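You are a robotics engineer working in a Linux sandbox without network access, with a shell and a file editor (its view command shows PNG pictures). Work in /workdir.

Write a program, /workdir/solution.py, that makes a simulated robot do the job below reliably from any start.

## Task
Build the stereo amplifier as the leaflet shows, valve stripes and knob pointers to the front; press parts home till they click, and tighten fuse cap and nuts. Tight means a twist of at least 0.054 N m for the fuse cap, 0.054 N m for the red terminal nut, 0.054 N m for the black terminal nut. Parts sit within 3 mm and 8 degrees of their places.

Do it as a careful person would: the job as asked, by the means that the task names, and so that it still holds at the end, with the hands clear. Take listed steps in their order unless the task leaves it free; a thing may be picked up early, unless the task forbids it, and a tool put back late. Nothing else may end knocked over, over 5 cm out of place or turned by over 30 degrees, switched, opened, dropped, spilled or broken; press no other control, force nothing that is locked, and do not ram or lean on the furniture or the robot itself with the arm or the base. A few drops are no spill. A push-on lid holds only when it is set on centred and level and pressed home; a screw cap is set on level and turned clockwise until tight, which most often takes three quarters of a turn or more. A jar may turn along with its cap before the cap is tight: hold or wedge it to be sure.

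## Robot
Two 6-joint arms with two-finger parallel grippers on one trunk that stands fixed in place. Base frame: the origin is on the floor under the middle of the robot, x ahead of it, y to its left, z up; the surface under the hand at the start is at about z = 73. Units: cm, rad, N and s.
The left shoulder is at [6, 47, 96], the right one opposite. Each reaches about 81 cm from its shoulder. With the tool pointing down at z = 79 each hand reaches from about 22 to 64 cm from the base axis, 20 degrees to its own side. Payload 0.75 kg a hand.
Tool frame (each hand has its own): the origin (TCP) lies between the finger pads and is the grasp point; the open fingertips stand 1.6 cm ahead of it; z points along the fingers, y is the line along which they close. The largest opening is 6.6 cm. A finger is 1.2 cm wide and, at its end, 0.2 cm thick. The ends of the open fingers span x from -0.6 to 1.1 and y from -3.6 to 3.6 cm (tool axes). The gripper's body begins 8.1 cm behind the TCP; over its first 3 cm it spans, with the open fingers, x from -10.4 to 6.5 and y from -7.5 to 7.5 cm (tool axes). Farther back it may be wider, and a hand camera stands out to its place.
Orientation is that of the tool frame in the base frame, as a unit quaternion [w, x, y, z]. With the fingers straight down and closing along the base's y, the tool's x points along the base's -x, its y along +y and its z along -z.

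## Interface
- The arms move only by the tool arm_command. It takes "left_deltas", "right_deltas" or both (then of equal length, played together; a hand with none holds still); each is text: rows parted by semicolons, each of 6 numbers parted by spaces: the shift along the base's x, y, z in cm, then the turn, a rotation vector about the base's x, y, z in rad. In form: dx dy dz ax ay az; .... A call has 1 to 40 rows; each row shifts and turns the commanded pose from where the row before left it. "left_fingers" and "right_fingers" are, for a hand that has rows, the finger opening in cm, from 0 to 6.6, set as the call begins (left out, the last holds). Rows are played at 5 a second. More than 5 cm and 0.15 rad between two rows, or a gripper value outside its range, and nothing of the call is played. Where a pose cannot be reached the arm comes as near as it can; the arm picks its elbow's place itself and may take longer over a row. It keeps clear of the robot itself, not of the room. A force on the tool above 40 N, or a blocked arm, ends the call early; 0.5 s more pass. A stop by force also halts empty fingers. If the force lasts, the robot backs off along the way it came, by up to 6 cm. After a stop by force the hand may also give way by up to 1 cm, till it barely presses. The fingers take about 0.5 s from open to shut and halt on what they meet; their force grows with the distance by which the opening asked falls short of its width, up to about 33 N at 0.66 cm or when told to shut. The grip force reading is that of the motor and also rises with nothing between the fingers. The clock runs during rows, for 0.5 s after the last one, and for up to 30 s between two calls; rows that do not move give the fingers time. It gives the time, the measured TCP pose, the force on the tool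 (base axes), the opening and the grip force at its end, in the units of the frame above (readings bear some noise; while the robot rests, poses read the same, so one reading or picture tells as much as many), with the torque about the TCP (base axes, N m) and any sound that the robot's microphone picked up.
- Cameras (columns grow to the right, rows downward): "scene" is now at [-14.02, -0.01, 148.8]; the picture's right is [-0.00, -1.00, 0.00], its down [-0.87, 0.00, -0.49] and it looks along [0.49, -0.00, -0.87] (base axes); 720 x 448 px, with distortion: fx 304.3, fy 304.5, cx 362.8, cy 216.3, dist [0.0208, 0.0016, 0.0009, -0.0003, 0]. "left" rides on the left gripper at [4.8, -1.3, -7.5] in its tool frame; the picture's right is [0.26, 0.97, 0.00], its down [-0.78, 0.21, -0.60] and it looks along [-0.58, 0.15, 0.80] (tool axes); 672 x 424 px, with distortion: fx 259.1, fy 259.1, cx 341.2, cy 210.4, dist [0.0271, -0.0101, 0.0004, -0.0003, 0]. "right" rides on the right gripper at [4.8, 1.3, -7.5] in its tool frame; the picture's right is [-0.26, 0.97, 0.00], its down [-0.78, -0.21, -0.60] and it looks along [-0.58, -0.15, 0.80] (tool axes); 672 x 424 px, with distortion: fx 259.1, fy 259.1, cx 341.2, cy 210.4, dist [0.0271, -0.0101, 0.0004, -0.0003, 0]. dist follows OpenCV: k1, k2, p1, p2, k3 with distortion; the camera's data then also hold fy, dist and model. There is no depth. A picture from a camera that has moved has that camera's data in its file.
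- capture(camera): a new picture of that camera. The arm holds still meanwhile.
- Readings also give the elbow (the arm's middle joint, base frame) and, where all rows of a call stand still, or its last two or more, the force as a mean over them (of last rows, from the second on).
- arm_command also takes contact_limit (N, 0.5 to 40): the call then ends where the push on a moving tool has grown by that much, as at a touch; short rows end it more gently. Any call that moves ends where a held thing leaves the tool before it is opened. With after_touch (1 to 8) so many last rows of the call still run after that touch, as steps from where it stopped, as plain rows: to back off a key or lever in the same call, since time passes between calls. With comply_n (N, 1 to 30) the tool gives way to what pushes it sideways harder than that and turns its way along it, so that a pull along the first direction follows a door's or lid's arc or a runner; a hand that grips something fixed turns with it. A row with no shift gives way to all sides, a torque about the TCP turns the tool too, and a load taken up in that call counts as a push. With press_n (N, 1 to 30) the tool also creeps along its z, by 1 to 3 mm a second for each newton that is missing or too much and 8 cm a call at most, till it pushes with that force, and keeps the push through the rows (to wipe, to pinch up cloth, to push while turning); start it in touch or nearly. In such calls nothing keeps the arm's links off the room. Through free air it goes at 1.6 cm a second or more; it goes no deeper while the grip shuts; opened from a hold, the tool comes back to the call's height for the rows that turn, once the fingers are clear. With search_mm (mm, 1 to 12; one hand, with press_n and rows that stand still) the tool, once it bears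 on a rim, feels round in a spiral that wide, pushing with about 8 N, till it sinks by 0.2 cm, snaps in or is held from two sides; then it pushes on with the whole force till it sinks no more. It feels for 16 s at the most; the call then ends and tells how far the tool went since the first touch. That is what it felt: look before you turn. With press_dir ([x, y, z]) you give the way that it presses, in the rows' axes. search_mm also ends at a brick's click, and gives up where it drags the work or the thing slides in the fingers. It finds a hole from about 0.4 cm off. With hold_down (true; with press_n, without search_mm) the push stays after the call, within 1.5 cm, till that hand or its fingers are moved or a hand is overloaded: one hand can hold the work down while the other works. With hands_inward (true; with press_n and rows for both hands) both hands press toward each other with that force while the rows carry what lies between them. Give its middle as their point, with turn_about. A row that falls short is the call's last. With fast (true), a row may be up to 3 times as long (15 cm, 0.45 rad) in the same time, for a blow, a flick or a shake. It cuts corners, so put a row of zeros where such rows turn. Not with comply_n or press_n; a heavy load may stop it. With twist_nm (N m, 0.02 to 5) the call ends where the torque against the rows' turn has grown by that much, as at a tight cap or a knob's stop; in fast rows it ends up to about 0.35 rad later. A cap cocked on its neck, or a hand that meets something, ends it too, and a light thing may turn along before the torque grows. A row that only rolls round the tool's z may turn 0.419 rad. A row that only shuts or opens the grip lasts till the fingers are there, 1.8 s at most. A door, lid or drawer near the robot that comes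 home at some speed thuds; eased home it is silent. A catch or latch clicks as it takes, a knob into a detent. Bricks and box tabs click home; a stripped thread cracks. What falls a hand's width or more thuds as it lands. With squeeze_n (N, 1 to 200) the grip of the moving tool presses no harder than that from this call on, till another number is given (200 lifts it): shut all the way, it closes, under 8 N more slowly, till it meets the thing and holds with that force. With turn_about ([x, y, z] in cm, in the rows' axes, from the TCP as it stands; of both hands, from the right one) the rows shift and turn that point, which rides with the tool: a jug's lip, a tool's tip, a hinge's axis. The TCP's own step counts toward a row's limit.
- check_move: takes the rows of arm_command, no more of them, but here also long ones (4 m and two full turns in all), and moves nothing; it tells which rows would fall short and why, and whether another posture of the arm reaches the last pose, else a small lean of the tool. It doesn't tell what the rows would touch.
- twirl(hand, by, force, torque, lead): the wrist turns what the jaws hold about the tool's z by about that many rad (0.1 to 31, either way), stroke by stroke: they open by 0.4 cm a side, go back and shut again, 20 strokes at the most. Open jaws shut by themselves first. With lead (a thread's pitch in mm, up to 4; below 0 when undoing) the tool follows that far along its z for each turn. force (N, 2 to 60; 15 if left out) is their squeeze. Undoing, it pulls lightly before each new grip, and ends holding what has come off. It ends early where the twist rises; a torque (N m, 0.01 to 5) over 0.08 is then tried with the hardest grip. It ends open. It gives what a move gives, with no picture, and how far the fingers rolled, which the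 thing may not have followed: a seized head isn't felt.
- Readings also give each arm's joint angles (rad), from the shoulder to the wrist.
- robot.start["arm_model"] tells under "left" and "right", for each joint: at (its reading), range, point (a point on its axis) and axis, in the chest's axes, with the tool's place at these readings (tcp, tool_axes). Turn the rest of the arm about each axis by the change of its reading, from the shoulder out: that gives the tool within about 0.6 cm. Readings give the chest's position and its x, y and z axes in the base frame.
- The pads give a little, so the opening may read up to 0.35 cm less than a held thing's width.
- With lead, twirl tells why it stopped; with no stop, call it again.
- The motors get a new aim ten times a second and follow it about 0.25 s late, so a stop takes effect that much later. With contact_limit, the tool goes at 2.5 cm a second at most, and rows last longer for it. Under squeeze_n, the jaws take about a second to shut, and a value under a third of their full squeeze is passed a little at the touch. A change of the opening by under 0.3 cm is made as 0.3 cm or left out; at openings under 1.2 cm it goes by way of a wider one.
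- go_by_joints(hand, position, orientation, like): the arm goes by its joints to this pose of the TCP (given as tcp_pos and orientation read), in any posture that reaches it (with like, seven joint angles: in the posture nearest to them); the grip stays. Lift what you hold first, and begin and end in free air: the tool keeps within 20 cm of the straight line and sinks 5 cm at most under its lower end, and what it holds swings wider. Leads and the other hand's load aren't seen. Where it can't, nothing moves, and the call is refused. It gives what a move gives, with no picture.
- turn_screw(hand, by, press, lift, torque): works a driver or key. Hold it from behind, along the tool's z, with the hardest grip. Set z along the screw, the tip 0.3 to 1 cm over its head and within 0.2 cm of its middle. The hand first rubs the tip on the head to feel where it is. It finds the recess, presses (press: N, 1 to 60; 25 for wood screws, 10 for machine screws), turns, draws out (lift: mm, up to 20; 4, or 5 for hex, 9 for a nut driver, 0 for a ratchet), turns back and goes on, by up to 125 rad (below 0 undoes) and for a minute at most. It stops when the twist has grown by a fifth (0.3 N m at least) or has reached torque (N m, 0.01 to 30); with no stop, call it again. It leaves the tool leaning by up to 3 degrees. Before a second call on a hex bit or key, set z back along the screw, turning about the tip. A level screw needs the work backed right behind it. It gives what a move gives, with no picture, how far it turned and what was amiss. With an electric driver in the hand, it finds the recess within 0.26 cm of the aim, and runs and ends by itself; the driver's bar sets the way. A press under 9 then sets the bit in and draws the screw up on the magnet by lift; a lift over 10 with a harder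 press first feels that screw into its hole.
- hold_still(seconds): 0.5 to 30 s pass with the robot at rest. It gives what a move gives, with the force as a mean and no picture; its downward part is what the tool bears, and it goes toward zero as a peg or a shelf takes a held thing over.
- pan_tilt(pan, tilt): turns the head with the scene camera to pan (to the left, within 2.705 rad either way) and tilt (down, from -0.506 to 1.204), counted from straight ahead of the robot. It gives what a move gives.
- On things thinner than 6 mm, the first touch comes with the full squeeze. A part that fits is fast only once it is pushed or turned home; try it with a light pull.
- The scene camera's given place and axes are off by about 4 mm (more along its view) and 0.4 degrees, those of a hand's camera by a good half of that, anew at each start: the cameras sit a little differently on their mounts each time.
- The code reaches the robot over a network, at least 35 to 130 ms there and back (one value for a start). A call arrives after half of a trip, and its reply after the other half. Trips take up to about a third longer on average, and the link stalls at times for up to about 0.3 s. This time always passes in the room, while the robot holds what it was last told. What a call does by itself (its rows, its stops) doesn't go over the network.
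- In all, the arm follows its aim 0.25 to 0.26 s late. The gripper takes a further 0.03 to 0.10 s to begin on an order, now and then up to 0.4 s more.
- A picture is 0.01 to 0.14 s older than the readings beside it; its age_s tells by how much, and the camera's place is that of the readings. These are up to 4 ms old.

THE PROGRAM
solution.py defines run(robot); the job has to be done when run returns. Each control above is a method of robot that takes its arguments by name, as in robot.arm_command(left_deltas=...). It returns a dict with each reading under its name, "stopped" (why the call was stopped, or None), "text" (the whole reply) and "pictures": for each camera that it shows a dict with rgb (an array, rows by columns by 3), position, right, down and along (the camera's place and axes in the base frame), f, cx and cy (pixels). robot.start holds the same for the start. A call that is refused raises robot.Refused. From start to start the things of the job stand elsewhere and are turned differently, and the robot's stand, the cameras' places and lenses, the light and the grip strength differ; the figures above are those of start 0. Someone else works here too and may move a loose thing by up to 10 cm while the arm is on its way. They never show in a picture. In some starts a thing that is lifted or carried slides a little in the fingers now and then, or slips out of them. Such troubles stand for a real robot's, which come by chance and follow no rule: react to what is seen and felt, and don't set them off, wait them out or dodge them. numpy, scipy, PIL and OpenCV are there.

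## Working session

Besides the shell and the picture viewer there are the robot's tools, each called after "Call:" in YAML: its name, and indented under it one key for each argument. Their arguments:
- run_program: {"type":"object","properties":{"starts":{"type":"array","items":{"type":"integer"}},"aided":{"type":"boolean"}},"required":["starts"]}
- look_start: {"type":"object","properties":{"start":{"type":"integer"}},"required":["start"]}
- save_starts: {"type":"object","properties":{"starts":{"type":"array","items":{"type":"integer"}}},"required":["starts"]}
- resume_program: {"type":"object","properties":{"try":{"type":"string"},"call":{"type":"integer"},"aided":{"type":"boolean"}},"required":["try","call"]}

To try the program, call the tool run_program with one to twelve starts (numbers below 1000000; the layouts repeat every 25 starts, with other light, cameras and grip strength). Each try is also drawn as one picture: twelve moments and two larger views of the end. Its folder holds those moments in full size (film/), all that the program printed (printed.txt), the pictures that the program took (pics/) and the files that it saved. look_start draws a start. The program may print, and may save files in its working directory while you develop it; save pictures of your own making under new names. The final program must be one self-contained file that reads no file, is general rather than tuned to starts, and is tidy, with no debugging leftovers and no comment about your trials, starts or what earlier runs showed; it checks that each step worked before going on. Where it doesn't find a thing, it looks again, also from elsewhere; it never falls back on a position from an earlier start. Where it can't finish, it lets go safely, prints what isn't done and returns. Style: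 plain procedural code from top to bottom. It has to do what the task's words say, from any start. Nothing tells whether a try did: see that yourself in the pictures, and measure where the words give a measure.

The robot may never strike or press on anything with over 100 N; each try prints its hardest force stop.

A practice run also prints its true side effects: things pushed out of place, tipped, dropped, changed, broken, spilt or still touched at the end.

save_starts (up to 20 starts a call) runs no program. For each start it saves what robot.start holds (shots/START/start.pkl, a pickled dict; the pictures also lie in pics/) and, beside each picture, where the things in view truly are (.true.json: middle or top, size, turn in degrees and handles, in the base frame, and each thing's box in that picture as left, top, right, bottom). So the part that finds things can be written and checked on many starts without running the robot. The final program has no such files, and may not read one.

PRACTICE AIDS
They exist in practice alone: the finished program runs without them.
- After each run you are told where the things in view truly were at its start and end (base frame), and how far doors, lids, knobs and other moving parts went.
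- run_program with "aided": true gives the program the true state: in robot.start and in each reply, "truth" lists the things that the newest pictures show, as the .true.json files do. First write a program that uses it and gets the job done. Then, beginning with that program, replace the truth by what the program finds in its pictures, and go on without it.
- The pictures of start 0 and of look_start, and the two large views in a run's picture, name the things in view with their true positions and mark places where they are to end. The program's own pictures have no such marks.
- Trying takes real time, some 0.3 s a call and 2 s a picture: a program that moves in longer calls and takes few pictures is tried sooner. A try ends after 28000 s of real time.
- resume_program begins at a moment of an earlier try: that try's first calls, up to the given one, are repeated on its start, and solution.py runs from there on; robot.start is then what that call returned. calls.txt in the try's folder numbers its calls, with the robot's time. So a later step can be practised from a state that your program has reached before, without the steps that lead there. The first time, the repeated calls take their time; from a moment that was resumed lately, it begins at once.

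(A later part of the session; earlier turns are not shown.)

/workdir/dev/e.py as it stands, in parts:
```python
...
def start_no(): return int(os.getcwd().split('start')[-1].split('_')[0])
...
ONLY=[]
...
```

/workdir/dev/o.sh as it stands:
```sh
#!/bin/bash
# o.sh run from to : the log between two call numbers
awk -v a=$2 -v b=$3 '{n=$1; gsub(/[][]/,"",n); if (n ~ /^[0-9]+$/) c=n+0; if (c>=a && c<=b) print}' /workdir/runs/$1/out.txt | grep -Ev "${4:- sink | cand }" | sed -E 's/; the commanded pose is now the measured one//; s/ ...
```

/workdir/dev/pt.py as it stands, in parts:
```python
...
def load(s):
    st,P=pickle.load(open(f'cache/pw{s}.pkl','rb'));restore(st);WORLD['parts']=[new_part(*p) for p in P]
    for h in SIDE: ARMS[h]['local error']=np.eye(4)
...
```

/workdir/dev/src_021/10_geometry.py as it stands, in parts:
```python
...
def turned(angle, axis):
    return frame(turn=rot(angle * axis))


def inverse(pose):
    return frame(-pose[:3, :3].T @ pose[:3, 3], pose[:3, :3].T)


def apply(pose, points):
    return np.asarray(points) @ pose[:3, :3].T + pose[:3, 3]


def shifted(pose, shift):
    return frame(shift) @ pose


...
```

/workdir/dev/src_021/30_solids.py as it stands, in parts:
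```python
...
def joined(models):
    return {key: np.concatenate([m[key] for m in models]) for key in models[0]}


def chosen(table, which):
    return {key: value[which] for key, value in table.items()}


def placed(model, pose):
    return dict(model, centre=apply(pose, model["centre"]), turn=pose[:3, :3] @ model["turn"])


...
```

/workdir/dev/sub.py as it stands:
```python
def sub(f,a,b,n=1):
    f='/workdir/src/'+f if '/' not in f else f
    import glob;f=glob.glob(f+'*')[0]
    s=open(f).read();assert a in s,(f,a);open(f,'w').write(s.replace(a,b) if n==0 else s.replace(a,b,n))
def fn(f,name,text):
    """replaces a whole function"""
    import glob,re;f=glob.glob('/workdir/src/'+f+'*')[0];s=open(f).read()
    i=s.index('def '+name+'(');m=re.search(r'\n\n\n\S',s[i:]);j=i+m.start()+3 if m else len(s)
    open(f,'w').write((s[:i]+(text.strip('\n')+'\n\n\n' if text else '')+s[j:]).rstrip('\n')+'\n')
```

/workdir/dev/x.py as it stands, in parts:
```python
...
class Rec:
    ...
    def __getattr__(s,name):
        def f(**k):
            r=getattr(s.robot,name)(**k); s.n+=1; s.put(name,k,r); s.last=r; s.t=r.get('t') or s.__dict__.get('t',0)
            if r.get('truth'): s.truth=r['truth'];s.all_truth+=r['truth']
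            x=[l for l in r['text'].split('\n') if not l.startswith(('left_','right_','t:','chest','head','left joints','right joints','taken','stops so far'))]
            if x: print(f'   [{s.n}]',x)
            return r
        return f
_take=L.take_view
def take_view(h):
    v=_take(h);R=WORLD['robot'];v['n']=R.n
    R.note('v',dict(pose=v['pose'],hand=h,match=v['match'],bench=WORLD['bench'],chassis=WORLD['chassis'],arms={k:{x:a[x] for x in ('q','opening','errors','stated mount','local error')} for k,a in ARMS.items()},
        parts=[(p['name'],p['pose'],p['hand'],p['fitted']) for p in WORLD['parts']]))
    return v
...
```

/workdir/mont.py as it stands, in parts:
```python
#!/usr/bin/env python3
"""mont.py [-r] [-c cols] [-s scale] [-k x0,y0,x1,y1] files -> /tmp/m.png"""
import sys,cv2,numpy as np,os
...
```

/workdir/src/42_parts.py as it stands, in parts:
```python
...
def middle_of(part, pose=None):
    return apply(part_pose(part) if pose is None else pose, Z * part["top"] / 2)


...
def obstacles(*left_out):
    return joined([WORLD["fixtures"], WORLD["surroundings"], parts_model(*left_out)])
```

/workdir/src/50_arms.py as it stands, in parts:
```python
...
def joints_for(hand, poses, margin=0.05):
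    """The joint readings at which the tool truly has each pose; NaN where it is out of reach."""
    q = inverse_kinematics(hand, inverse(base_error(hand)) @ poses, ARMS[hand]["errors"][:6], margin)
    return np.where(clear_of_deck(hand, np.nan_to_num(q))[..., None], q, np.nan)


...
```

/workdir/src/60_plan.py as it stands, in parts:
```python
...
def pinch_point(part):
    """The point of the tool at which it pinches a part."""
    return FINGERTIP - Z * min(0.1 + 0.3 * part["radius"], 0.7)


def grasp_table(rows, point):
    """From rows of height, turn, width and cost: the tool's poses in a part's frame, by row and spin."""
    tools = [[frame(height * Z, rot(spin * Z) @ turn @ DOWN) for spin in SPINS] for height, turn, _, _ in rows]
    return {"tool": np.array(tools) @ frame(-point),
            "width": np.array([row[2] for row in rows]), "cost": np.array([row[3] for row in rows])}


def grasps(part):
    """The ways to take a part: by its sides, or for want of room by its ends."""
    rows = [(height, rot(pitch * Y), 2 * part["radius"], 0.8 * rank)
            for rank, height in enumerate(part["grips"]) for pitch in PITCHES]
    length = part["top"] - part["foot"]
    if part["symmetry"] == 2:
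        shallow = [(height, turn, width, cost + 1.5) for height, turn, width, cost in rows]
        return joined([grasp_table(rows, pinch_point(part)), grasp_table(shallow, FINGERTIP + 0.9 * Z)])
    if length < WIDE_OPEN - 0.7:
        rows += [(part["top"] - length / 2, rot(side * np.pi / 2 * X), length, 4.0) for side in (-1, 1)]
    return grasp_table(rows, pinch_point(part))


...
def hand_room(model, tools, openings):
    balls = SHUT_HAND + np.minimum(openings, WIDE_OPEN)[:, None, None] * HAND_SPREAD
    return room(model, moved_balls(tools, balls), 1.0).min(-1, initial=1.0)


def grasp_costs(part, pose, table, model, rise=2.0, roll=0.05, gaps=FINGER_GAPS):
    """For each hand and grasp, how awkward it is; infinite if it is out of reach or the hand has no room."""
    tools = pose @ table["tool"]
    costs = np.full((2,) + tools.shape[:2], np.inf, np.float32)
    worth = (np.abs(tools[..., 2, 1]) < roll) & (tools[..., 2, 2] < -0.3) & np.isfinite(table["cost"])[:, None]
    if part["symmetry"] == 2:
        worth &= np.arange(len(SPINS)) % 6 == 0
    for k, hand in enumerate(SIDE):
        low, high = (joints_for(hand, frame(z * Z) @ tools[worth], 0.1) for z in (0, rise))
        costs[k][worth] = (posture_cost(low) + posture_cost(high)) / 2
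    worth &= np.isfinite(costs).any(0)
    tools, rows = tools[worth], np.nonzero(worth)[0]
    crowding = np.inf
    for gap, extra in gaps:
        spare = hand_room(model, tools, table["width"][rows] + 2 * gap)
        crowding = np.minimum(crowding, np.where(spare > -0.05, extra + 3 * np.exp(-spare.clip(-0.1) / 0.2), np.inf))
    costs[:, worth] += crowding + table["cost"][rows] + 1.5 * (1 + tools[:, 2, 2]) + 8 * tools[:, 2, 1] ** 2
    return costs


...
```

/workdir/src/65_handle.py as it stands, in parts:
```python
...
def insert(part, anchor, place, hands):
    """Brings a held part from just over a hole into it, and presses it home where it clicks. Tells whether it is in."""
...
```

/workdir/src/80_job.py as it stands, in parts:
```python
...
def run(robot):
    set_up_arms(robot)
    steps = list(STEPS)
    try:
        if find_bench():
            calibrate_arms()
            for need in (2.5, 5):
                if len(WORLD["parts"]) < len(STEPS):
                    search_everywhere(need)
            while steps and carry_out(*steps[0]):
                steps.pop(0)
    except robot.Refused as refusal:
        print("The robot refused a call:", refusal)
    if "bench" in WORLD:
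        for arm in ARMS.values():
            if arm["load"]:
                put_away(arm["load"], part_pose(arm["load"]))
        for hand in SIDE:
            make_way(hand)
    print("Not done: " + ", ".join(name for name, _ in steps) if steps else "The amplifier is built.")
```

```bash
cd /workdir/dev; python - <<'E'
from sub import *
sub('80','''    except robot.Refused as refusal:
        print("The robot refused a call:", refusal)''','''    except (robot.Refused, ValueError, IndexError, cv2.error) as error:
        print("Had to stop:", error)''')
E
python pt.py 8; cat > /tmp/a.py <<'E'
import sys;sys.path.insert(0,'/workdir/dev')
from pt import *
load(8)
for p in WORLD['parts']:
    if apply(inverse(WORLD['bench']),middle_of(p))[1]>20: print(p['name'],apply(inverse(WORLD['bench']),middle_of(p)).round(1),middle_of(p).round(1),p['pose'][:3,2].round(2),p['pose'][:3,0].round(2))
E
python /tmp/a.py; cat ../src/40*.py | head -60; ls ../shots/8 ../shots/8/pics
```

```text
8 48.0 3s 20 trans:NONE[16. 36.]
output valve [ 7.3 39.   0.4] [55.8 39.7 79.6] [0. 0. 1.] [ 0.89 -0.46  0.  ]
rectifier valve [ 7.3 24.   0.9] [55.8 24.7 80.1] [0. 0. 1.] [0.94 0.34 0.  ]
output valve [ 7.3 31.5  0.4] [55.8 32.2 79.6] [0. 0. 1.] [0.82 0.57 0.  ]
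smoothing capacitor [-3.  32.2 -3.8] [45.5 33.  75.4] [-1.    0.09 -0.01] [-0.01 -0.    1.  ]
output transformer [15.9 36.4 -2.9] [64.4 37.1 76.3] [ 0.23 -0.97 -0.05] [ 0.95  0.23 -0.23]
pointer knob [-10.7  33.5  -4.2] [37.8 34.3 75. ] [0. 0. 1.] [0.77 0.64 0.  ]
pointer knob [-11.   26.6  -4.2] [37.5 27.4 75. ] [0. 0. 1.] [-0.04 -1.    0.  ]
# ---------------------------------------------------------------------------
# The chassis and what stands fixed around it. The origin is on the chassis' top
# plate under the middle valve socket, and its front faces -x.
# ---------------------------------------------------------------------------

PANEL, WHITE, BLACK, HOLE = (150, 165, 155), (245, 240, 230), (62, 62, 66), (15, 12, 10)
RED, BRASS, BROWN, WOOD = (200, 65, 65), (225, 185, 70), (115, 75, 65), (235, 185, 135)
MAT, TABLE, STEEL = (105, 145, 180), (195, 198, 192), (215, 212, 210)
MAT_LEVEL, TABLE_LEVEL = -5.2, -6.2
MAT_X, MAT_Y = (-18.56, 14.15), (-43.78, 43.78)
TABLE_HEIGHT = 73.0
# The x and z of the front edge of the deck that the arms stand on, in the base frame.
DECK_EDGE = np.array([18.0, 83.1])


def chassis_model():
    solids = [box(0.8, 0, MAT_LEVEL, 0, 19.9, 33.94, PANEL, fillet=0.25, weight=0.1),
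              box(6.9, 0, 0, 6.2, 6.0, 6.8, BLACK, weight=0),
              cylinder(-6.4, 0, 0, 1.05, 0.94, BLACK),
              cylinder(-6.4, 0, 1.05, 1.75, 0.57, BRASS),
              cylinder(-6.4, 0, 1.75, 1.76, 0.35, HOLE),
              cylinder(-4.2, -15, 0, 0.75, 1.0, STEEL, weight=0.5),
              cylinder(-4.2, -15, 0.75, 0.76, 0.5, (100, 110, 100))]
    for y in (-10.5, 0, 10.5):
        solids += [cylinder(0, y, 0, 1.45, 1.69, WHITE), box(-2.15, y, 0, 0.01, 0.92, 0.43, WHITE)]
        solids += [cylinder(0.88 * np.cos(a), y + 0.88 * np.sin(a), 1.45, 1.46, 0.13, BLACK, weight=0.5)
                   for a in (np.arange(8) + 0.5) * np.pi / 4]
    for side in (-1, 1):
        solids += [cylinder(-2.6, 5.3 * side, 0.05, 0.92, 1.18, WHITE),
                   cylinder(-2.6, 5.3 * side, 0, 0.05, 1.52, WHITE, weight=0.5),
                   box(-4.55, 5.3 * side, 0, 0.01, 0.92, 0.43, WHITE),
                   cylinder(-5.93, 9.8 * side, 0.2, 1.56, 0.24, BRASS, weight=0.1),
                   cylinder(-6.0, 9.8 * side, 0, 0.15, 0.55, STEEL, weight=0),
                   cylinder(7, 7 * side, 0, 1.15, 1.79, (190, 188, 185), weight=0.3),
                   cylinder(7, 7 * side, 1.15, 1.16, 1.51, (110, 120, 110), weight=0.3),
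                   box(7, 13.3 * side, 0, 1.15, 5.15, 5.15, BROWN)]
        solids += [cylinder(7, 13.3 * side + y, 1.15, 1.16, 0.36, BRASS, weight=0.5) for y in (-1.5, 1.5)]
        solids += [cylinder(x, 16.3 * side, 0, 0.05, 0.25, WHITE, weight=0.1) for x in (-8.5, 10.1)]
    for x, colour in ((-6.4, BLACK), (-1.8, RED)):
        solids += [cylinder(x, 15, 0, 0.7, 0.89, colour), cylinder(x, 15, 0.7, 1.75, 0.23, BRASS, weight=0.5)]
    return joined(solids)


def bench_model():
    middle, depth, width = np.mean(MAT_X), np.ptp(MAT_X), np.ptp(MAT_Y)
    solids = [box(middle, 0, MAT_LEVEL - 0.02, MAT_LEVEL, depth, width, MAT),
              box(middle, 0, TABLE_LEVEL, MAT_LEVEL - 0.02, depth, width, (170, 150, 120), weight=0),
              box(16.3, 0, TABLE_LEVEL - 3, TABLE_LEVEL, 79.6, 124, TABLE, weight=0),
              box(-17.45, 34, MAT_LEVEL, MAT_LEVEL + 0.01, 1.1, 16, WHITE, weight=0),
              box(7.3, 31.47, MAT_LEVEL, -3.65, 5.0, 20.94, WOOD),
              box(7.3, -31.48, MAT_LEVEL, -4.04, 4.0, 21.96, WOOD)]
    solids += [box(-1.7, 37.5 * side, MAT_LEVEL, -3.9, 5.4, 5.4, WOOD, weight=0.3) for side in (-1, 1)]
    return joined(solids)


def surroundings_model():
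    """What the arms keep clear of besides the bench: the leaflet, the wall, the bin, the shelves, their own deck."""
    leaflet = placed(box(0.5, 22.7, 0, 31, 1.5, 44, SHINY), frame((23.6, 0, TABLE_LEVEL), rot(0.365 * Y)))
    room_around = joined([leaflet, box(0, 71.5, -30, 90, 200, 20, SHINY), box(56, 0, -30, 90, 42, 200, SHINY),
                          box(43, -97, -30, 90, 60, 60, SHINY)])
../shots/8:
pics
start.pkl

../shots/8/pics:
000_left.json
000_left.png
000_left.true.json
000_right.json
000_right.png
000_right.true.json
000_scene.json
000_scene.png
000_scene.true.json
```

```bash
cd /workdir/dev; cat > /tmp/a.py <<'E'
import sys;sys.path.insert(0,'/workdir/dev')
from pt import *
import json
load(8)
for t in json.load(open('/workdir/shots/8/pics/000_scene.true.json')):
    if 'transf' in str(t): print(t)
p=[p for p in WORLD['parts'] if p['name']=='output transformer' and middle_of(p)[1]>20][0]
table=grasps(p);model=obstacles(p)
tools=p['pose']@table['tool']
for r in range(tools.shape[0]):
  for s in range(0,24,6):
    T=tools[r,s]
    if T[2,2]>-.2 or abs(T[2,1])>.55: continue
    q=joints_for('left',T,.1);q2=joints_for('left',shifted(T,2*Z),.1)
    if np.isfinite(q[0]):
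        sp=hand_room(model,T[None].repeat(2,0),np.array([6.2,5.7]))
        print(r,s,T[:3,2].round(2),T[:3,0].round(1),T[:3,3].round(1),np.isfinite(q2[0]),sp.round(2))
im=cv2.imread('/workdir/shots/8/pics/000_scene.png');cv2.imwrite('/tmp/m.png',cv2.resize(im[90:230,170:370],None,fx=3,fy=3,interpolation=cv2.INTER_CUBIC))
E
rm -f /tmp/m.png; python /tmp/a.py
```

```text
(no output)
```

View /tmp/m.png

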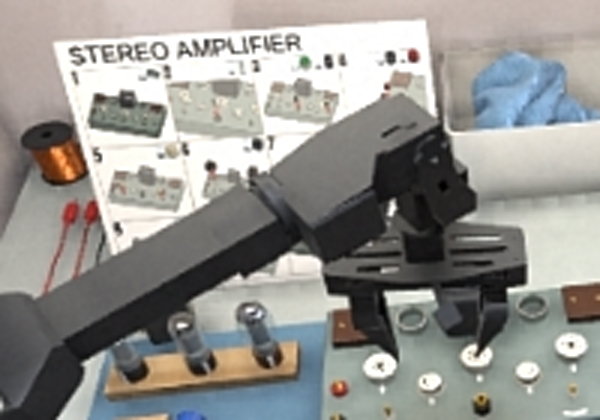

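```bash
cd /workdir/dev; python - <<'E'
from sub import *
sub('60','''        return joined([grasp_table(rows, pinch_point(part)), grasp_table(shallow, FINGERTIP + 0.9 * Z)])
''','''        ends = [(part["top"] / 2, rot(spin * Z) @ rot(side * np.pi / 2 * X), part["top"], 6.0)
                for spin in SPINS[:6] for side in (-1, 1)]
        return joined([grasp_table(rows, pinch_point(part)), grasp_table(shallow, FINGERTIP + 0.9 * Z)]
                      + [grasp_table(ends, FINGERTIP + (x, 0, 0.5)) for x in (-1.3, 0, 1.3)])
''')
sub('60','''        worth &= np.arange(len(SPINS)) % 6 == 0
''','''        worth &= np.arange(len(SPINS)) % 6 == 0
        model = joined([model, placed(chosen(part["model"], part["model"]["form"] != BOX), pose)])
''')
E
python /tmp/a.py; python pt.py 8 0 1 2 3 4 5 6 7 9 & python pt.py 10 11 12 13 14 15 16 17 18 19; wait
```

```text
156 6 [ 0.95  0.23 -0.23] [-0.2 -0.  -1. ] [62.2 36.6 75.8] True [-2.21 -2.21]
157 18 [ 0.95  0.23 -0.23] [0.2 0.  1. ] [62.7 36.6 77.7] True [-2.66 -2.66]
158 0 [ 0.02  0.05 -1.  ] [-1.  -0.2 -0. ] [63.4 36.8 78.3] True [1. 1.]
160 0 [ 0.27  0.11 -0.96] [-0.9 -0.2 -0.3] [63.  36.7 77.9] True [-0.32 -0.32]
161 12 [ 0.27  0.11 -0.96] [0.9 0.2 0.3] [64.7 37.1 78.5] True [1. 1.]
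162 0 [ 0.5   0.16 -0.85] [-0.8 -0.2 -0.5] [62.6 36.6 77.5] True [-1.31 -1.3 ]
163 12 [ 0.5   0.16 -0.85] [0.8 0.2 0.5] [64.2 36.9 78.5] True [0.4 0.4]
164 0 [ 0.7   0.2  -0.68] [-0.7 -0.1 -0.7] [62.3 36.6 77. ] True [-2.59 -2.6 ]
165 12 [ 0.7   0.2  -0.68] [0.7 0.1 0.7] [63.6 36.8 78.4] True [-1.82 -1.82]
166 0 [ 0.85  0.22 -0.47] [-0.5 -0.1 -0.9] [62.2 36.6 76.4] True [-2.71 -2.71]
167 12 [ 0.85  0.22 -0.47] [0.5 0.1 0.9] [63.1 36.7 78.1] True [-2.59 -2.6 ]
168 6 [ 0.95  0.23 -0.23] [-0.2 -0.  -1. ] [62.5 36.6 77.1] True [-2.21 -2.22]
169 18 [ 0.95  0.23 -0.23] [0.2 0.  1. ] [62.4 36.6 76.4] True [-3.82 -3.82]
172 0 [ 0.27  0.11 -0.96] [-0.9 -0.2 -0.3] [64.2 36.9 78.3] True [0.37 0.37]
173 12 [ 0.27  0.11 -0.96] [0.9 0.2 0.3] [63.5 36.8 78.1] True [0.92 0.92]
174 0 [ 0.5   0.16 -0.85] [-0.8 -0.2 -0.5] [63.7 36.8 78.2] True [-1.37 -1.37]
175 12 [ 0.5   0.16 -0.85] [0.8 0.2 0.5] [63.1 36.7 77.8] True [-0.79 -0.77]
176 0 [ 0.7   0.2  -0.68] [-0.7 -0.1 -0.7] [63.2 36.7 77.9] True [-1.74 -1.74]
177 12 [ 0.7   0.2  -0.68] [0.7 0.1 0.7] [62.7 36.6 77.4] True [-2.27 -2.27]
178 0 [ 0.85  0.22 -0.47] [-0.5 -0.1 -0.9] [62.8 36.7 77.5] True [-2.34 -2.36]
179 12 [ 0.85  0.22 -0.47] [0.5 0.1 0.9] [62.5 36.6 76.9] True [-2.44 -2.45]
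180 6 [ 0.95  0.23 -0.23] [-0.2 -0.  -1. ] [62.9 36.6 78.3] True [-2.48 -2.47]
181 18 [ 0.95  0.23 -0.23] [0.2 0.  1. ] [62.1 36.6 75.1] True [-2.89 -2.89]
183 12 [ 0.02  0.05 -1.  ] [1.  0.2 0. ] [62.8 36.6 78.3] True [1. 1.]
184 0 [ 0.27  0.11 -0.96] [-0.9 -0.2 -0.3] [65.4 37.2 78.7] True [1. 1.]
185 12 [ 0.27  0.11 -0.96] [0.9 0.2 0.3] [62.3 36.5 77.7] True [-0.34 -0.33]
186 0 [ 0.5   0.16 -0.85] [-0.8 -0.2 -0.5] [64.7 37.  78.9] True [-1.03 -1.03]
187 12 [ 0.5   0.16 -0.85] [0.8 0.2 0.5] [62.  36.5 77.1] True [-1.74 -1.73]
188 0 [ 0.7   0.2  -0.68] [-0.7 -0.1 -0.7] [64.1 36.9 78.9] True [-1.56 -1.56]
189 12 [ 0.7   0.2  -0.68] [0.7 0.1 0.7] [61.9 36.5 76.5] True [-2.48 -2.5 ]
190 0 [ 0.85  0.22 -0.47] [-0.5 -0.1 -0.9] [63.4 36.7 78.7] True [-2.52 -2.54]
191 12 [ 0.85  0.22 -0.47] [0.5 0.1 0.9] [61.9 36.5 75.8] True [-2.39 -2.4 ]
8 48.0 4s 22 trans:24 Lend L-45
10 38.0 8s 26 capac:11 L-90 L53 L15 | capac:12 L-115 L53 L15
0 38.0 8s 25 smallv:20 Rend R-53 R-15 | shiel:13 R90 R-53
11 53.0 5s 21 black:15 R135 L68 | capac:12 R-45 | capac:13 L-68 L-35 | shiel:13 R-90 R-53
1 53.0 4s 22 capac:13 L-45 R-35 | capac:13 L-68 L-35
12 53.0 5s 22 trans:11 L-90 L-53
2 48.0 6s 23 
13 48.0 6s 23 black:14 R135 L60 | capac:12 L-90 L-45 R-25
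3 38.0 7s 24 capac:11 L-90 L53 L15
14 38.0 7s 25 capac:11 L-90 L53 L15
4 48.0 6s 24 black:14 R135 R-68 | capac:11 R90 R25
15 38.0 5s 24 
5 38.0 4s 22 jewel:11 R90 R53
16 38.0 6s 24 capac:13 L60 L15 | capac:12 L90 L53 L15
17 53.0 3s 19 
6 38.0 7s 23 capac:13 L-90 L53 L15 | capac:18 Lend L-45
18 38.0 5s 22 
7 53.0 5s 22 capac:13 L68 R-35 | capac:13 L-90 L-35
19 48.0 4s 21 
9 48.0 5s 21 smallv:17 Rend R-45
```

```bash
cd /workdir/dev; cat > build.py <<'E'
import glob,re,ast,sys
out=[]
for f in sorted(glob.glob('/workdir/src/[0-8]*.py')):
    out.append(''.join(l for l in open(f) if not re.match(r'\s*log\(',l)).strip('\n')+'\n')
s='\n\n'.join(out)
t=ast.parse(s)
names={n.name for n in t.body if isinstance(n,ast.FunctionDef)}|{x.id for n in t.body if isinstance(n,ast.Assign) for g in n.targets for x in ast.walk(g) if isinstance(x,ast.Name)}
used={n.id for n in ast.walk(t) if isinstance(n,ast.Name) and isinstance(n.ctx,ast.Load)}
print('unused',names-used-{'run'},'log' in used,'lines',s.count('\n'),'long',[i+1 for i,l in enumerate(s.split('\n')) if len(l)>120])
open(sys.argv[1] if len(sys.argv)>1 else '/tmp/built.py','w').write(s)
E
python build.py
python - <<'E'
from sub import *
sub('/workdir/dev/x.py',"            if r.get('truth'): s.truth=r['truth'];s.all_truth+=r['truth']","""            if r.get('truth'):
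                s.truth=r['truth'];s.all_truth+=r['truth'];seen=s.__dict__.setdefault('seen',[])
                held=[a['load']['name'] for a in ARMS.values() if a.get('load')]
                for t in r['truth']:
                    if 'centre' not in t: continue
                    o=[x for x in seen if x['name']==t['name'] and math.dist(x['centre'],t['centre'])<2.5]
                    if t['name'] in held: seen[:]=[x for x in seen if x['name']!=t['name']]
                    elif not o: seen.append(dict(t))
                    elif math.dist(o[0]['centre'],t['centre'])>.22 or abs((o[0].get('tilt') or 0)-(t.get('tilt') or 0))>3:
                        print(f'   [{s.n}] MOVED',t['name'],o[0]['centre'],o[0].get('tilt'),'->',t['centre'],t.get('tilt'));o[0].update(t)""")
E
cat > y.py <<'E'
# deliberate yaw errors
from e import *
import e
_pick=L.pick_up;K=[0]
def pick(part,hand,grasp):
    ok=_pick(part,hand,grasp)
    if ok and part['symmetry']==1:
        K[0]+=1;a=(10,-10,-7,8)[(K[0]+start_no())%4];part['pose']=part['pose']@turned(np.radians(a),Z);print('INJECT',a)
    return ok
L.pick_up=pick
e.ONLY[:]=[5,11,12,15,16]
run=e.run
E
cat > ../solution.py <<'E'
import sys; sys.path.insert(0,'/workdir/dev'); import y; run=y.run
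E
rm -f ../STOP
```

```text
unused {'wrap', 'on_level'} False lines 2255 long [483, 537, 1362, 2036, 2225]
```

Call:
run_program:
  starts: [15,17,19]
  aided: true

```text
start 15: the program ran to its end; ended at 1078 s after 547 calls; force stops 0; side effects: none; picture: runs/027_start15/film.png
truly, at the start (base frame, cm): cartridge fuse middle [45.7, -25.5, 75.6], turned -90.0 degrees; output valve middle [45.7, 49.0, 78.9], turned -115.0 degrees; rectifier valve middle [45.7, 34.0, 79.4], turned -70.0 degrees; output valve middle [45.7, 41.5, 78.9], turned -55.0 degrees; small driver valve middle [45.7, -13.0, 77.3], turned -75.0 degrees; valve shield middle [27.9, -10.7, 75.4], turned -91.0 degrees; smoothing capacitor middle [32.6, 41.1, 75.5], turned -88.0 degrees; output transformer middle [34.8, 52.1, 76.9], turned -16.0 degrees; pointer knob middle [26.1, 45.3, 75.0], turned 77.0 degrees; small driver valve middle [45.7, -19.5, 77.3], turned -120.0 degrees; valve shield middle [26.1, -5.1, 75.4], turned -15.0 degrees; smoothing capacitor middle [36.4, 35.6, 75.5], turned 66.0 degrees; output transformer middle [49.3, -37.3, 76.1], turned -83.0 degrees; pointer knob middle [27.7, 35.5, 75.0], turned -145.0 degrees; red terminal nut middle [24.1, -26.0, 74.8], turned -84.0 degrees; black terminal nut middle [23.2, -21.3, 74.8], turned -158.0 degrees
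truly, at the end (base frame, cm): cartridge fuse middle [45.7, -25.5, 75.6], turned -90.0 degrees; output valve middle [45.7, 49.0, 78.9], turned -115.0 degrees; rectifier valve middle [38.4, 10.0, 84.5], turned -92.0 degrees; output valve middle [38.4, -0.5, 84.0], turned -92.0 degrees; small driver valve middle [35.8, 15.3, 82.3], turned -89.0 degrees; valve shield middle [27.9, -10.7, 75.4], turned -91.0 degrees; smoothing capacitor middle [32.6, 41.1, 75.5], turned -88.0 degrees; output transformer middle [34.8, 52.1, 76.9], turned -14.0 degrees; pointer knob middle [26.1, 45.3, 75.0], turned 77.0 degrees; small driver valve middle [35.8, 4.6, 82.3], turned -87.0 degrees; valve shield middle [26.0, -5.1, 75.4], turned -15.0 degrees; smoothing capacitor middle [36.4, 35.6, 75.5], turned 66.0 degrees; output transformer middle [49.3, -37.4, 76.1], turned -84.0 degrees; pointer knob middle [32.4, 0.2, 80.6], turned -92.0 degrees; red terminal nut middle [24.1, -26.0, 74.8], turned -84.0 degrees; black terminal nut middle [23.2, -21.3, 74.8], turned -158.0 degrees

start 17: the program ran to its end; ended at 1389 s after 816 calls; force stops 1, the hardest at 49 N; side effects: none; picture: runs/027_start17/film.png
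truly, at the start (base frame, cm): cartridge fuse middle [60.7, -35.5, 75.6], turned -90.0 degrees; output valve middle [60.7, 39.0, 78.9], turned -115.0 degrees; rectifier valve middle [60.7, 24.0, 79.4], turned -70.0 degrees; output valve middle [60.7, 31.5, 78.9], turned -55.0 degrees; small driver valve middle [60.7, -23.0, 77.3], turned -75.0 degrees; valve shield middle [42.0, -23.8, 75.4], turned -16.0 degrees; smoothing capacitor middle [40.3, 5.4, 75.5], turned -79.0 degrees; output transformer middle [43.6, 41.4, 76.6], turned 27.0 degrees; pointer knob middle [42.7, 33.5, 75.0], turned -50.0 degrees; small driver valve middle [60.7, -29.5, 77.3], turned -120.0 degrees; valve shield middle [55.3, -30.6, 75.4], turned -147.0 degrees; smoothing capacitor middle [40.5, 19.4, 75.5], turned -53.0 degrees; output transformer middle [33.2, -24.6, 76.3], turned 180.0 degrees; pointer knob middle [42.7, 25.5, 75.0], turned -145.0 degrees; red terminal nut middle [53.6, -22.0, 74.8], turned 72.0 degrees; black terminal nut middle [41.8, -45.1, 73.8], turned -103.0 degrees
truly, at the end (base frame, cm): cartridge fuse middle [60.7, -35.5, 75.6], turned -90.0 degrees; output valve middle [60.7, 39.0, 78.9], turned -115.0 degrees; rectifier valve middle [53.3, 0.0, 84.5], turned -91.0 degrees; output valve middle [53.3, -10.5, 84.0], turned -90.0 degrees; small driver valve middle [50.7, 5.2, 82.4], turned -90.0 degrees; valve shield middle [42.0, -23.8, 75.4], turned -16.0 degrees; smoothing capacitor middle [40.2, 5.4, 75.5], turned -79.0 degrees; output transformer middle [43.5, 41.4, 76.6], turned 28.0 degrees; pointer knob middle [42.7, 33.5, 75.0], turned -50.0 degrees; small driver valve middle [50.7, -5.3, 82.3], turned -89.0 degrees; valve shield middle [55.2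, -30.6, 75.4], turned -147.0 degrees; smoothing capacitor middle [40.5, 19.4, 75.5], turned -53.0 degrees; output transformer middle [32.9, -24.6, 76.3], turned 180.0 degrees; pointer knob middle [47.4, -9.8, 80.6], turned -91.0 degrees; red terminal nut middle [53.6, -22.0, 74.8], turned 72.0 degrees; black terminal nut middle [41.8, -45.1, 73.8], turned -103.0 degrees

start 19: the program ran to its end; ended at 787 s after 452 calls; force stops 0; side effects: none; picture: runs/027_start19/film.png
truly, at the start (base frame, cm): cartridge fuse middle [55.7, -35.5, 75.6], turned -90.0 degrees; output valve middle [55.7, 39.0, 78.9], turned -115.0 degrees; rectifier valve middle [55.7, 24.0, 79.4], turned -70.0 degrees; output valve middle [55.7, 31.5, 78.9], turned -55.0 degrees; small driver valve middle [55.7, -23.0, 77.3], turned -75.0 degrees; valve shield middle [42.1, -35.1, 75.4], turned 15.0 degrees; smoothing capacitor middle [35.4, -0.2, 75.5], turned -61.0 degrees; output transformer middle [43.7, 43.3, 76.6], turned 90.0 degrees; pointer knob middle [37.7, 33.5, 75.0], turned -50.0 degrees; small driver valve middle [55.7, -29.5, 77.3], turned -120.0 degrees; valve shield middle [50.2, -31.6, 75.4], turned -72.0 degrees; smoothing capacitor middle [34.7, 12.3, 75.5], turned -14.0 degrees; output transformer middle [43.9, -47.3, 76.1], turned -53.0 degrees; pointer knob middle [37.7, 25.5, 75.0], turned -145.0 degrees; red terminal nut middle [50.4, -36.0, 74.8], turned 150.0 degrees; black terminal nut middle [30.0, -25.1, 74.8], turned 156.0 degrees
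truly, at the end (base frame, cm): cartridge fuse middle [55.7, -35.5, 75.6], turned -90.0 degrees; output valve middle [55.7, 39.0, 78.9], turned -115.0 degrees; rectifier valve middle [48.4, 0.0, 84.5], turned -91.0 degrees; output valve middle [48.4, -10.5, 84.0], turned -90.0 degrees; small driver valve middle [45.7, 5.3, 82.3], turned -89.0 degrees; valve shield middle [42.4, -35.1, 75.4], turned -7.0 degrees; smoothing capacitor middle [35.5, -0.4, 75.5], turned -64.0 degrees; output transformer middle [43.6, 43.3, 76.6], turned 90.0 degrees; pointer knob middle [37.7, 33.5, 75.0], turned -50.0 degrees; small driver valve middle [45.7, -5.3, 82.3], turned -87.0 degrees; valve shield middle [50.2, -31.7, 75.4], turned -60.0 degrees; smoothing capacitor middle [34.8, 12.3, 75.5], turned -16.0 degrees; output transformer middle [43.8, -47.4, 76.1], turned -53.0 degrees; pointer knob middle [42.4, -9.8, 80.6], turned -89.0 degrees; red terminal nut middle [50.4, -36.0, 74.8], turned 150.0 degrees; black terminal nut middle [30.0, -25.1, 74.8], turned 156.0 degrees
```

```bash
cd /workdir; cat > dev/ov.sh <<'E'
#!/bin/bash
# overview of runs
for r in /workdir/runs/$1; do echo "#### $(basename $r)"; grep -E "^==|FAILED|put failed|SEARCH|no plan|Traceback|Error|stopped|pop|thud|crack|MOVED|INJECT| top |END|Not done|Had to|heard to${2:+|$2}" $r/out.txt | grep -Ev "torque grew|it sank and|push on the tool grew|touch" | sed -E "s/^== ([a-z]+) ([a-z]+).* ([0-9]+) t .*/|\1\2@\3/; s/^ +//; s/\(the readings.*//; s/; the commanded.*//; s/views reach//" | cut -c1-130 | tr '\n' ' ' | sed 's/|/\n/g' | awk 'NF>1{if(p)print ""; print; p=0} NF==1{printf "%s ",$1; p=1}'; echo; done
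E
chmod +x dev/ov.sh; dev/ov.sh '027*' misfit
```

```text
#### 027_start15
83 SEARCH 25  100 missing ['valve shield'] 169 SEARCH 40  100 missing [] 
cartridgefuse@169 fusecap@169 pilotlamp@169 redterminal@169 blackterminal@169 
pointerknob@169 INJECT 10 221 misfit [0.06 0.37 0.02] True True False 226 misfit [0.07 0.12 0.03] False True True 
pointerknob@238 outputtransformer@238 outputtransformer@238 smoothingcapacitor@238 smoothingcapacitor@238 
smalldriver@238 INJECT -10 295 misfit [0.04 0.54 0.01] True True False 300 misfit [0.04 0.24 0.03] False True True 314 top left 0.00 [325] MOVED small driver valve [35.8, 15.2, 82.5] 2 -> [35.8, 15.3, 82.3] 0 
smalldriver@340 INJECT -7 399 misfit [0.04 0.48 0.05] True True False 404 misfit [0.05 0.09 0.03] False True True 
valveshield@421 valveshield@421 
outputvalve@421 INJECT 8 461 misfit [0.04 0.25 0.02] True True False 467 misfit [0.01 0.10 0.02] False True True 
rectifiervalve@479 INJECT 10 527 misfit [0.00 0.28 0.03] True True False 533 misfit [0.10 0.06 0.02] False True True 
outputvalve@546 END 547 t 1077.6 cpu 85 

#### 027_start17
90 SEARCH 28  100 missing [] 
cartridgefuse@90 fusecap@90 pilotlamp@90 redterminal@90 blackterminal@90 
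pointerknob@90 INJECT -7 142 misfit [0.02 0.26 0.03] True True False 148 misfit [0.05 0.13 0.02] False True True 
pointerknob@159 outputtransformer@159 outputtransformer@159 smoothingcapacitor@159 smoothingcapacitor@159 
smalldriver@159 INJECT 8 206 misfit [0.05 0.43 0.12] True True False [211] ['stopped in row 2 (right hand): the force on the tool passed its limit at 49 N  214 misfit [1.25 -1.03 0.05] False False False 223 put failed 253 SEARCH 8  14 missing [] INJECT 10 INJECT -10 [347] ["stopped in row 3 (left hand): the force on the tool changed by as much as was asked 355 misfit [0.17 0.62 0.13] False False False [383] ["stopped in row 3 (left hand): the force on the tool changed by as much as was asked 392 misfit [1.23 0.77 0.10] False False False [446] ["stopped in row 3 (left hand): the force on the tool changed by as much as was asked 456 misfit [0.15 0.68 0.07] False False False 461 put failed INJECT -7 519 misfit [0.04 0.21 0.03] True True False [553] MOVED output transformer [33.2, -24.6, 76.3] 94 -> [32.9, -24.6, 76.3] 94 INJECT 8 592 misfit [0.02 0.47 0.01] True True False 597 misfit [0.07 0.11 0.04] False True True 
smalldriver@609 INJECT 10 655 misfit [0.04 0.47 0.01] True True False 660 misfit [0.05 0.08 0.04] False True True 
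valveshield@672 valveshield@672 
outputvalve@672 INJECT -10 722 misfit [0.04 0.64 0.01] True True False 728 misfit [0.06 0.13 0.01] False True True 
rectifiervalve@738 INJECT -7 798 misfit [0.06 0.19 0.02] True True False 803 misfit [0.03 0.06 0.01] False True True 
outputvalve@815 END 816 t 1389.0 cpu 96 

#### 027_start19
89 SEARCH 27  100 missing [] 
cartridgefuse@89 fusecap@89 pilotlamp@89 redterminal@89 blackterminal@89 
pointerknob@89 [103] MOVED valve shield [42.1, -35.1, 75.4] 90 -> [42.4, -35.2, 75.4] 90 [103] MOVED smoothing capacitor [35.4, -0.2, 75.5] 90 -> [35.5, -0.5, 75.5] 90 INJECT 10 133 misfit [0.03 0.60 0.05] True True False 141 misfit [0.04 0.13 0.03] False True True 
pointerknob@152 outputtransformer@152 outputtransformer@152 smoothingcapacitor@152 smoothingcapacitor@152 
smalldriver@152 INJECT -10 204 misfit [0.08 0.07 0.02] True True True 
smalldriver@217 INJECT -7 263 misfit [0.02 0.43 0.01] True True False 268 misfit [0.08 0.12 0.07] False True True 284 top right -15.00 [300] MOVED small driver valve [45.6, -5.4, 82.4] 5 -> [45.8, -5.3, 82.3] 0 
valveshield@313 valveshield@313 
outputvalve@313 INJECT 8 370 misfit [0.03 0.35 0.01] True True False 376 misfit [0.02 0.11 0.02] False True True 
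rectifiervalve@387 INJECT 10 434 misfit [0.03 0.23 0.03] True True False 440 misfit [0.01 0.06 0.01] False True True 
outputvalve@451 END 452 t 786.5 cpu 51 
```

```bash
cd /workdir; dev/o.sh 027_start17 160 226; echo; dev/o.sh 027_start17 318 395 " cand " | grep -v " sink " | head -60
```

```text
  164 inspect [161, 164] [0.78 0.67] d [0.1 0.4 -0.0] [1 -0 16] [0.62 20.61] [7.3 -23.0 -1.6] t0 y-74 TRUE [7.3 -23.0 -1.9] yaw -75.0 tilt 0
  164 plan right pitch -35 h 1.1 w 2.08 last 3.1
  167 before [167] [0.66] d [0.1 0.2 -0.1] [0 -0 -1] [0.58]
    176 hover [-0.5 -0.3 0.5] [-0.2 0.7 0.8] 3 F [-10 -2 3]
  177 grip [-0.00 -0.04 0.07] 1.94
INJECT 8
  183 held [183] [0.63] d [-0.1 0.5 -0.0] [0 0 -0] [0.60]
  187 held [186, 187] [0.56 0.65] d [-0.2 -0.8 0.1] [-0 -0 -0] [0.55]
  190 held [189, 190] [0.55 0.64] d [0.2 0.0 -0.1] [-0 0 0] [0.54]
    197 hover [0.5 0.4 6.9] [-0.2 0.4 0.1] 4 F [6 6 4]
    199 push [-0.1 -0.4 6.0] [0.0 -0.2 -0.1] 11 F [12 12 12]
    200 push [-0.6 -1.2 6.0] [0.0 -0.2 -0.1] 11 F [1 0 11]
    201 push [-1.4 -2.6 5.2] [-0.3 0.3 -0.5] 10 F [-2 -3 10]
    202 push [-1.5 -2.5 3.9] [-0.3 0.4 -0.6] 11 F [0 1 11]
  206 held [205, 206] [0.52 0.66] d [1.1 2.3 0.5] [6 -3 0] [0.64]
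  206 misfit [0.05 0.43 0.12] True True False
    207 push [-0.6 -0.8 7.1] [-0.1 0.0 -0.2] 13 F [-5 -6 13]
    208 push [-0.6 -1.1 7.0] [-0.1 0.1 -0.5] 20 F [-1 -1 20]
    209 push [-1.5 -3.7 0.4] [0.1 -0.3 -0.4] 24 F [11 12 25]
    210 push [-1.5 -3.8 0.2] [-0.4 0.2 -0.2] 25 F [-12 -13 24]
   [211] ['stopped in row 2 (right hand): the force on the tool passed its limit at 49 N ']
  214 held [213, 214] [0.44 0.64] d [0.0 0.0 0.0] [0 0 0] [0.25]
  214 misfit [1.25 -1.03 0.05] False False False
  223 held [222, 223] [0.64 0.64] d [0.0 0.0 0.0] [0 0 0] [0.25]
  223 put failed

  319 held [319] [0.59] d [-0.3 -0.1 -0.1] [-0 1 0] [0.55]
  323 held [322, 323] [0.76 0.66] d [0.3 -0.2 -1.2] [-0 1 0] [0.61]
  326 held [325, 326] [0.70 0.63] d [0.1 0.0 0.1] [0 -0 -0] [0.59]
    333 hover [0.9 -0.5 6.9] [0.6 -0.4 0.0] 4 F [4 -7 3]
    337 push [1.2 0.0 6.3] [0.4 -0.5 -0.2] 14 F [5 -9 13]
    338 push [1.2 0.5 6.5] [0.1 0.1 -0.9] 13 F [-1 4 13]
    339 push [1.2 0.3 6.4] [0.3 -0.0 -0.9] 12 F [-1 6 13]
    340 push [1.2 0.4 6.4] [0.5 -0.0 -0.9] 14 F [-4 8 15]
    341 push [1.0 -0.1 6.6] [0.2 -0.0 -0.3] 15 F [8 -9 14]
    342 push [1.1 -0.1 6.4] [0.3 -0.2 -0.1] 14 F [4 -8 14]
    343 push [1.0 -0.1 6.3] [0.5 -0.3 0.1] 15 F [4 -7 15]
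    344 push [1.0 0.1 6.5] [0.3 -0.4 -0.1] 14 F [6 -7 14]
    345 push [1.1 0.0 6.3] [0.5 -0.1 -1.0] 13 F [0 6 14]
   [346] ['the left : [0.28, -0.03, -0.06]']
   [347] ["stopped in row 3 (left hand): the force on the tool changed by as much as was asked; the commanded pose now lies on the row's line, as far along as the tool go
    347 feel [3.1 0.5 5.4] [1.1 1.6 2.7] 2 F [-3 4 3]
  355 held [354, 355] [0.65 0.62] d [-1.7 -0.3 0.8] [-1 6 -0] [0.52]
  355 misfit [0.17 0.62 0.13] False False False
  362 held [361, 362] [0.73 0.65] d [-0.2 0.1 -0.3] [-0 0 -0] [0.59]
  365 held [364, 365] [0.67 0.64] d [0.1 -0.0 0.2] [0 -0 -0] [0.56]
    370 hover [0.8 0.2 7.2] [-0.5 -0.4 -0.4] 4 F [-1 3 5]
    373 push [1.3 0.6 6.6] [0.2 -0.6 -0.6] 11 F [2 2 12]
    374 push [1.8 0.7 6.7] [0.2 -0.2 -0.9] 13 F [1 4 13]
    375 push [1.8 0.8 6.6] [0.4 -0.3 -0.9] 15 F [1 4 15]
    376 push [1.4 0.4 6.3] [0.3 -0.4 -0.7] 14 F [-1 7 15]
    377 push [1.5 0.1 6.2] [0.5 -0.4 0.4] 13 F [5 -7 12]
    378 push [1.3 -0.1 6.4] [0.2 -0.2 0.3] 13 F [5 -7 12]
    379 push [1.2 0.1 6.3] [0.3 -0.2 0.1] 14 F [5 -6 13]
    380 push [1.5 -0.1 6.3] [0.3 -0.4 -0.0] 13 F [4 -4 13]
    381 push [1.6 0.2 6.3] [0.8 -0.6 -1.1] 14 F [-0 4 14]
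   [382] ['the left : [0.62, -1.01, 0.19]']
   [383] ["stopped in row 3 (left hand): the force on the tool changed by as much as was asked; the commanded pose now lies on the row's line, as far along as the tool go
    383 feel [6.7 -10.4 7.5] [1.6 2.1 1.6] 1 F [1 -2 0]
  392 held [391, 392] [0.63 0.62] d [-1.0 0.2 0.2] [0 4 -0] [0.53]
  392 misfit [1.23 0.77 0.10] False False False
```

```bash
cd /workdir; grep -E "cand valve shield|SEARCH" runs/027_start15/out.txt | head -20; dev/o.sh 027_start17 700 728; dev/o.sh 027_start19 120 141
```

```text
      cand valve shield [-12.5 -18.0 -3.7] t86 [0.29 0.70]
      cand valve shield [-12.6 -18.0 -3.7] t95 [0.30 0.69]
      cand valve shield [-9.0 -20.6 -2.2] t5 [0.19 0.36]
      cand valve shield [-9.1 -21.1 -4.0] t85 [0.23 0.55]
      cand valve shield [-8.7 -20.6 -2.2] t172 [0.18 0.35]
      cand valve shield [5.5 -14.1 4.3] t5 [0.13 0.22]
      cand valve shield [5.4 -14.6 2.9] t94 [0.23 0.29]
      cand valve shield [5.2 -14.2 4.3] t178 [0.17 0.26]
      cand valve shield [-12.5 -17.9 -3.6] t86 [0.28 0.70]
      cand valve shield [-8.7 -20.7 -2.3] t8 [0.17 0.27]
      cand valve shield [-9.0 -21.1 -4.0] t85 [0.23 0.25]
      cand valve shield [-9.1 -21.4 -2.0] t175 [0.17 0.26]
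      cand valve shield [-11.8 -13.4 -2.3] t9 [0.29 0.36]
      cand valve shield [-12.0 -15.1 -4.3] t85 [0.54 -0.07]
      cand valve shield [-11.8 -13.4 -2.1] t174 [0.25 0.31]
      cand valve shield [5.5 -14.1 4.3] t5 [0.13 0.22]
      cand valve shield [5.4 -14.6 2.9] t94 [0.23 0.29]
      cand valve shield [5.2 -14.2 4.3] t178 [0.17 0.26]
      cand valve shield [-8.7 -20.6 -2.2] t7 [0.20 0.29]
      cand valve shield [-8.2 -21.6 -4.0] t93 [0.22 0.41]
  703 held [702, 703] [0.65 0.64] d [1.3 -0.3 -1.0] [0 1 1] [0.55]
  706 held [705, 706] [0.64 0.64] d [-0.2 0.0 0.1] [-0 0 -0] [0.57]
    710 hover [-0.4 1.0 13.7] [0.0 0.6 0.2] 1 F [4 -7 1]
  722 held [721, 722] [0.65 0.53] d [-0.3 0.3 0.0] [0 0 -0] [0.59]
  722 misfit [0.04 0.64 0.01] True True False
    723 push [-1.0 0.6 2.8] [0.1 0.2 0.4] 8 F [3 -4 8]
    724 push [-0.8 1.0 2.6] [0.2 -0.0 0.3] 17 F [8 -14 17]
   [725] ['heard: snap']
    725 push [1.1 0.4 1.6] [-0.9 -1.1 0.3] 22 F [12 -19 22]
  728 held [727, 728] [0.58 0.59] d [-0.4 0.4 0.2] [1 1 -0] [0.58]
  728 misfit [0.06 0.13 0.01] False True True
    122 push [0.1 -0.1 12.2] [-0.1 0.1 0.0] 11 F [4 -5 11]
    123 push [-0.6 2.0 7.9] [0.5 0.7 -0.3] 9 F [6 -9 9]
    125 push [-0.6 2.0 7.8] [0.5 0.7 -0.3] 8 F [4 -6 8]
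    126 push [-0.4 1.7 6.3] [0.6 0.2 -0.6] 12 F [6 -9 12]
    127 push [-0.8 1.6 6.5] [0.7 0.3 -0.8] 10 F [3 -5 11]
    128 push [-0.3 1.3 6.5] [1.0 -0.3 -1.6] 10 F [6 -10 11]
    129 push [-0.6 1.5 4.1] [0.4 0.3 0.2] 3 F [-1 -2 3]
  133 held [132, 133] [0.65 0.62] d [0.6 -1.3 0.7] [-3 -1 0] [0.54]
  133 misfit [0.03 0.60 0.05] True True False
    134 push [-0.2 0.8 6.8] [-0.3 -0.2 -0.4] 6 F [-1 -1 6]
    135 push [-0.6 1.3 4.9] [0.1 0.1 -0.3] 11 F [4 -8 12]
    136 push [-0.5 1.7 4.5] [-0.9 -0.5 -0.5] 17 F [16 -24 19]
    137 push [-1.0 2.5 -0.1] [0.2 0.3 -0.7] 16 F [-5 4 16]
   [138] ['heard: snap']
    138 push [-1.7 4.9 -7.3] [-1.5 -1.5 -1.6] 25 F [12 -16 25]
  141 held [140, 141] [0.61 0.61] d [1.8 -5.0 8.0] [2 2 1] [0.50]
  141 misfit [0.04 0.13 0.03] False True True
```

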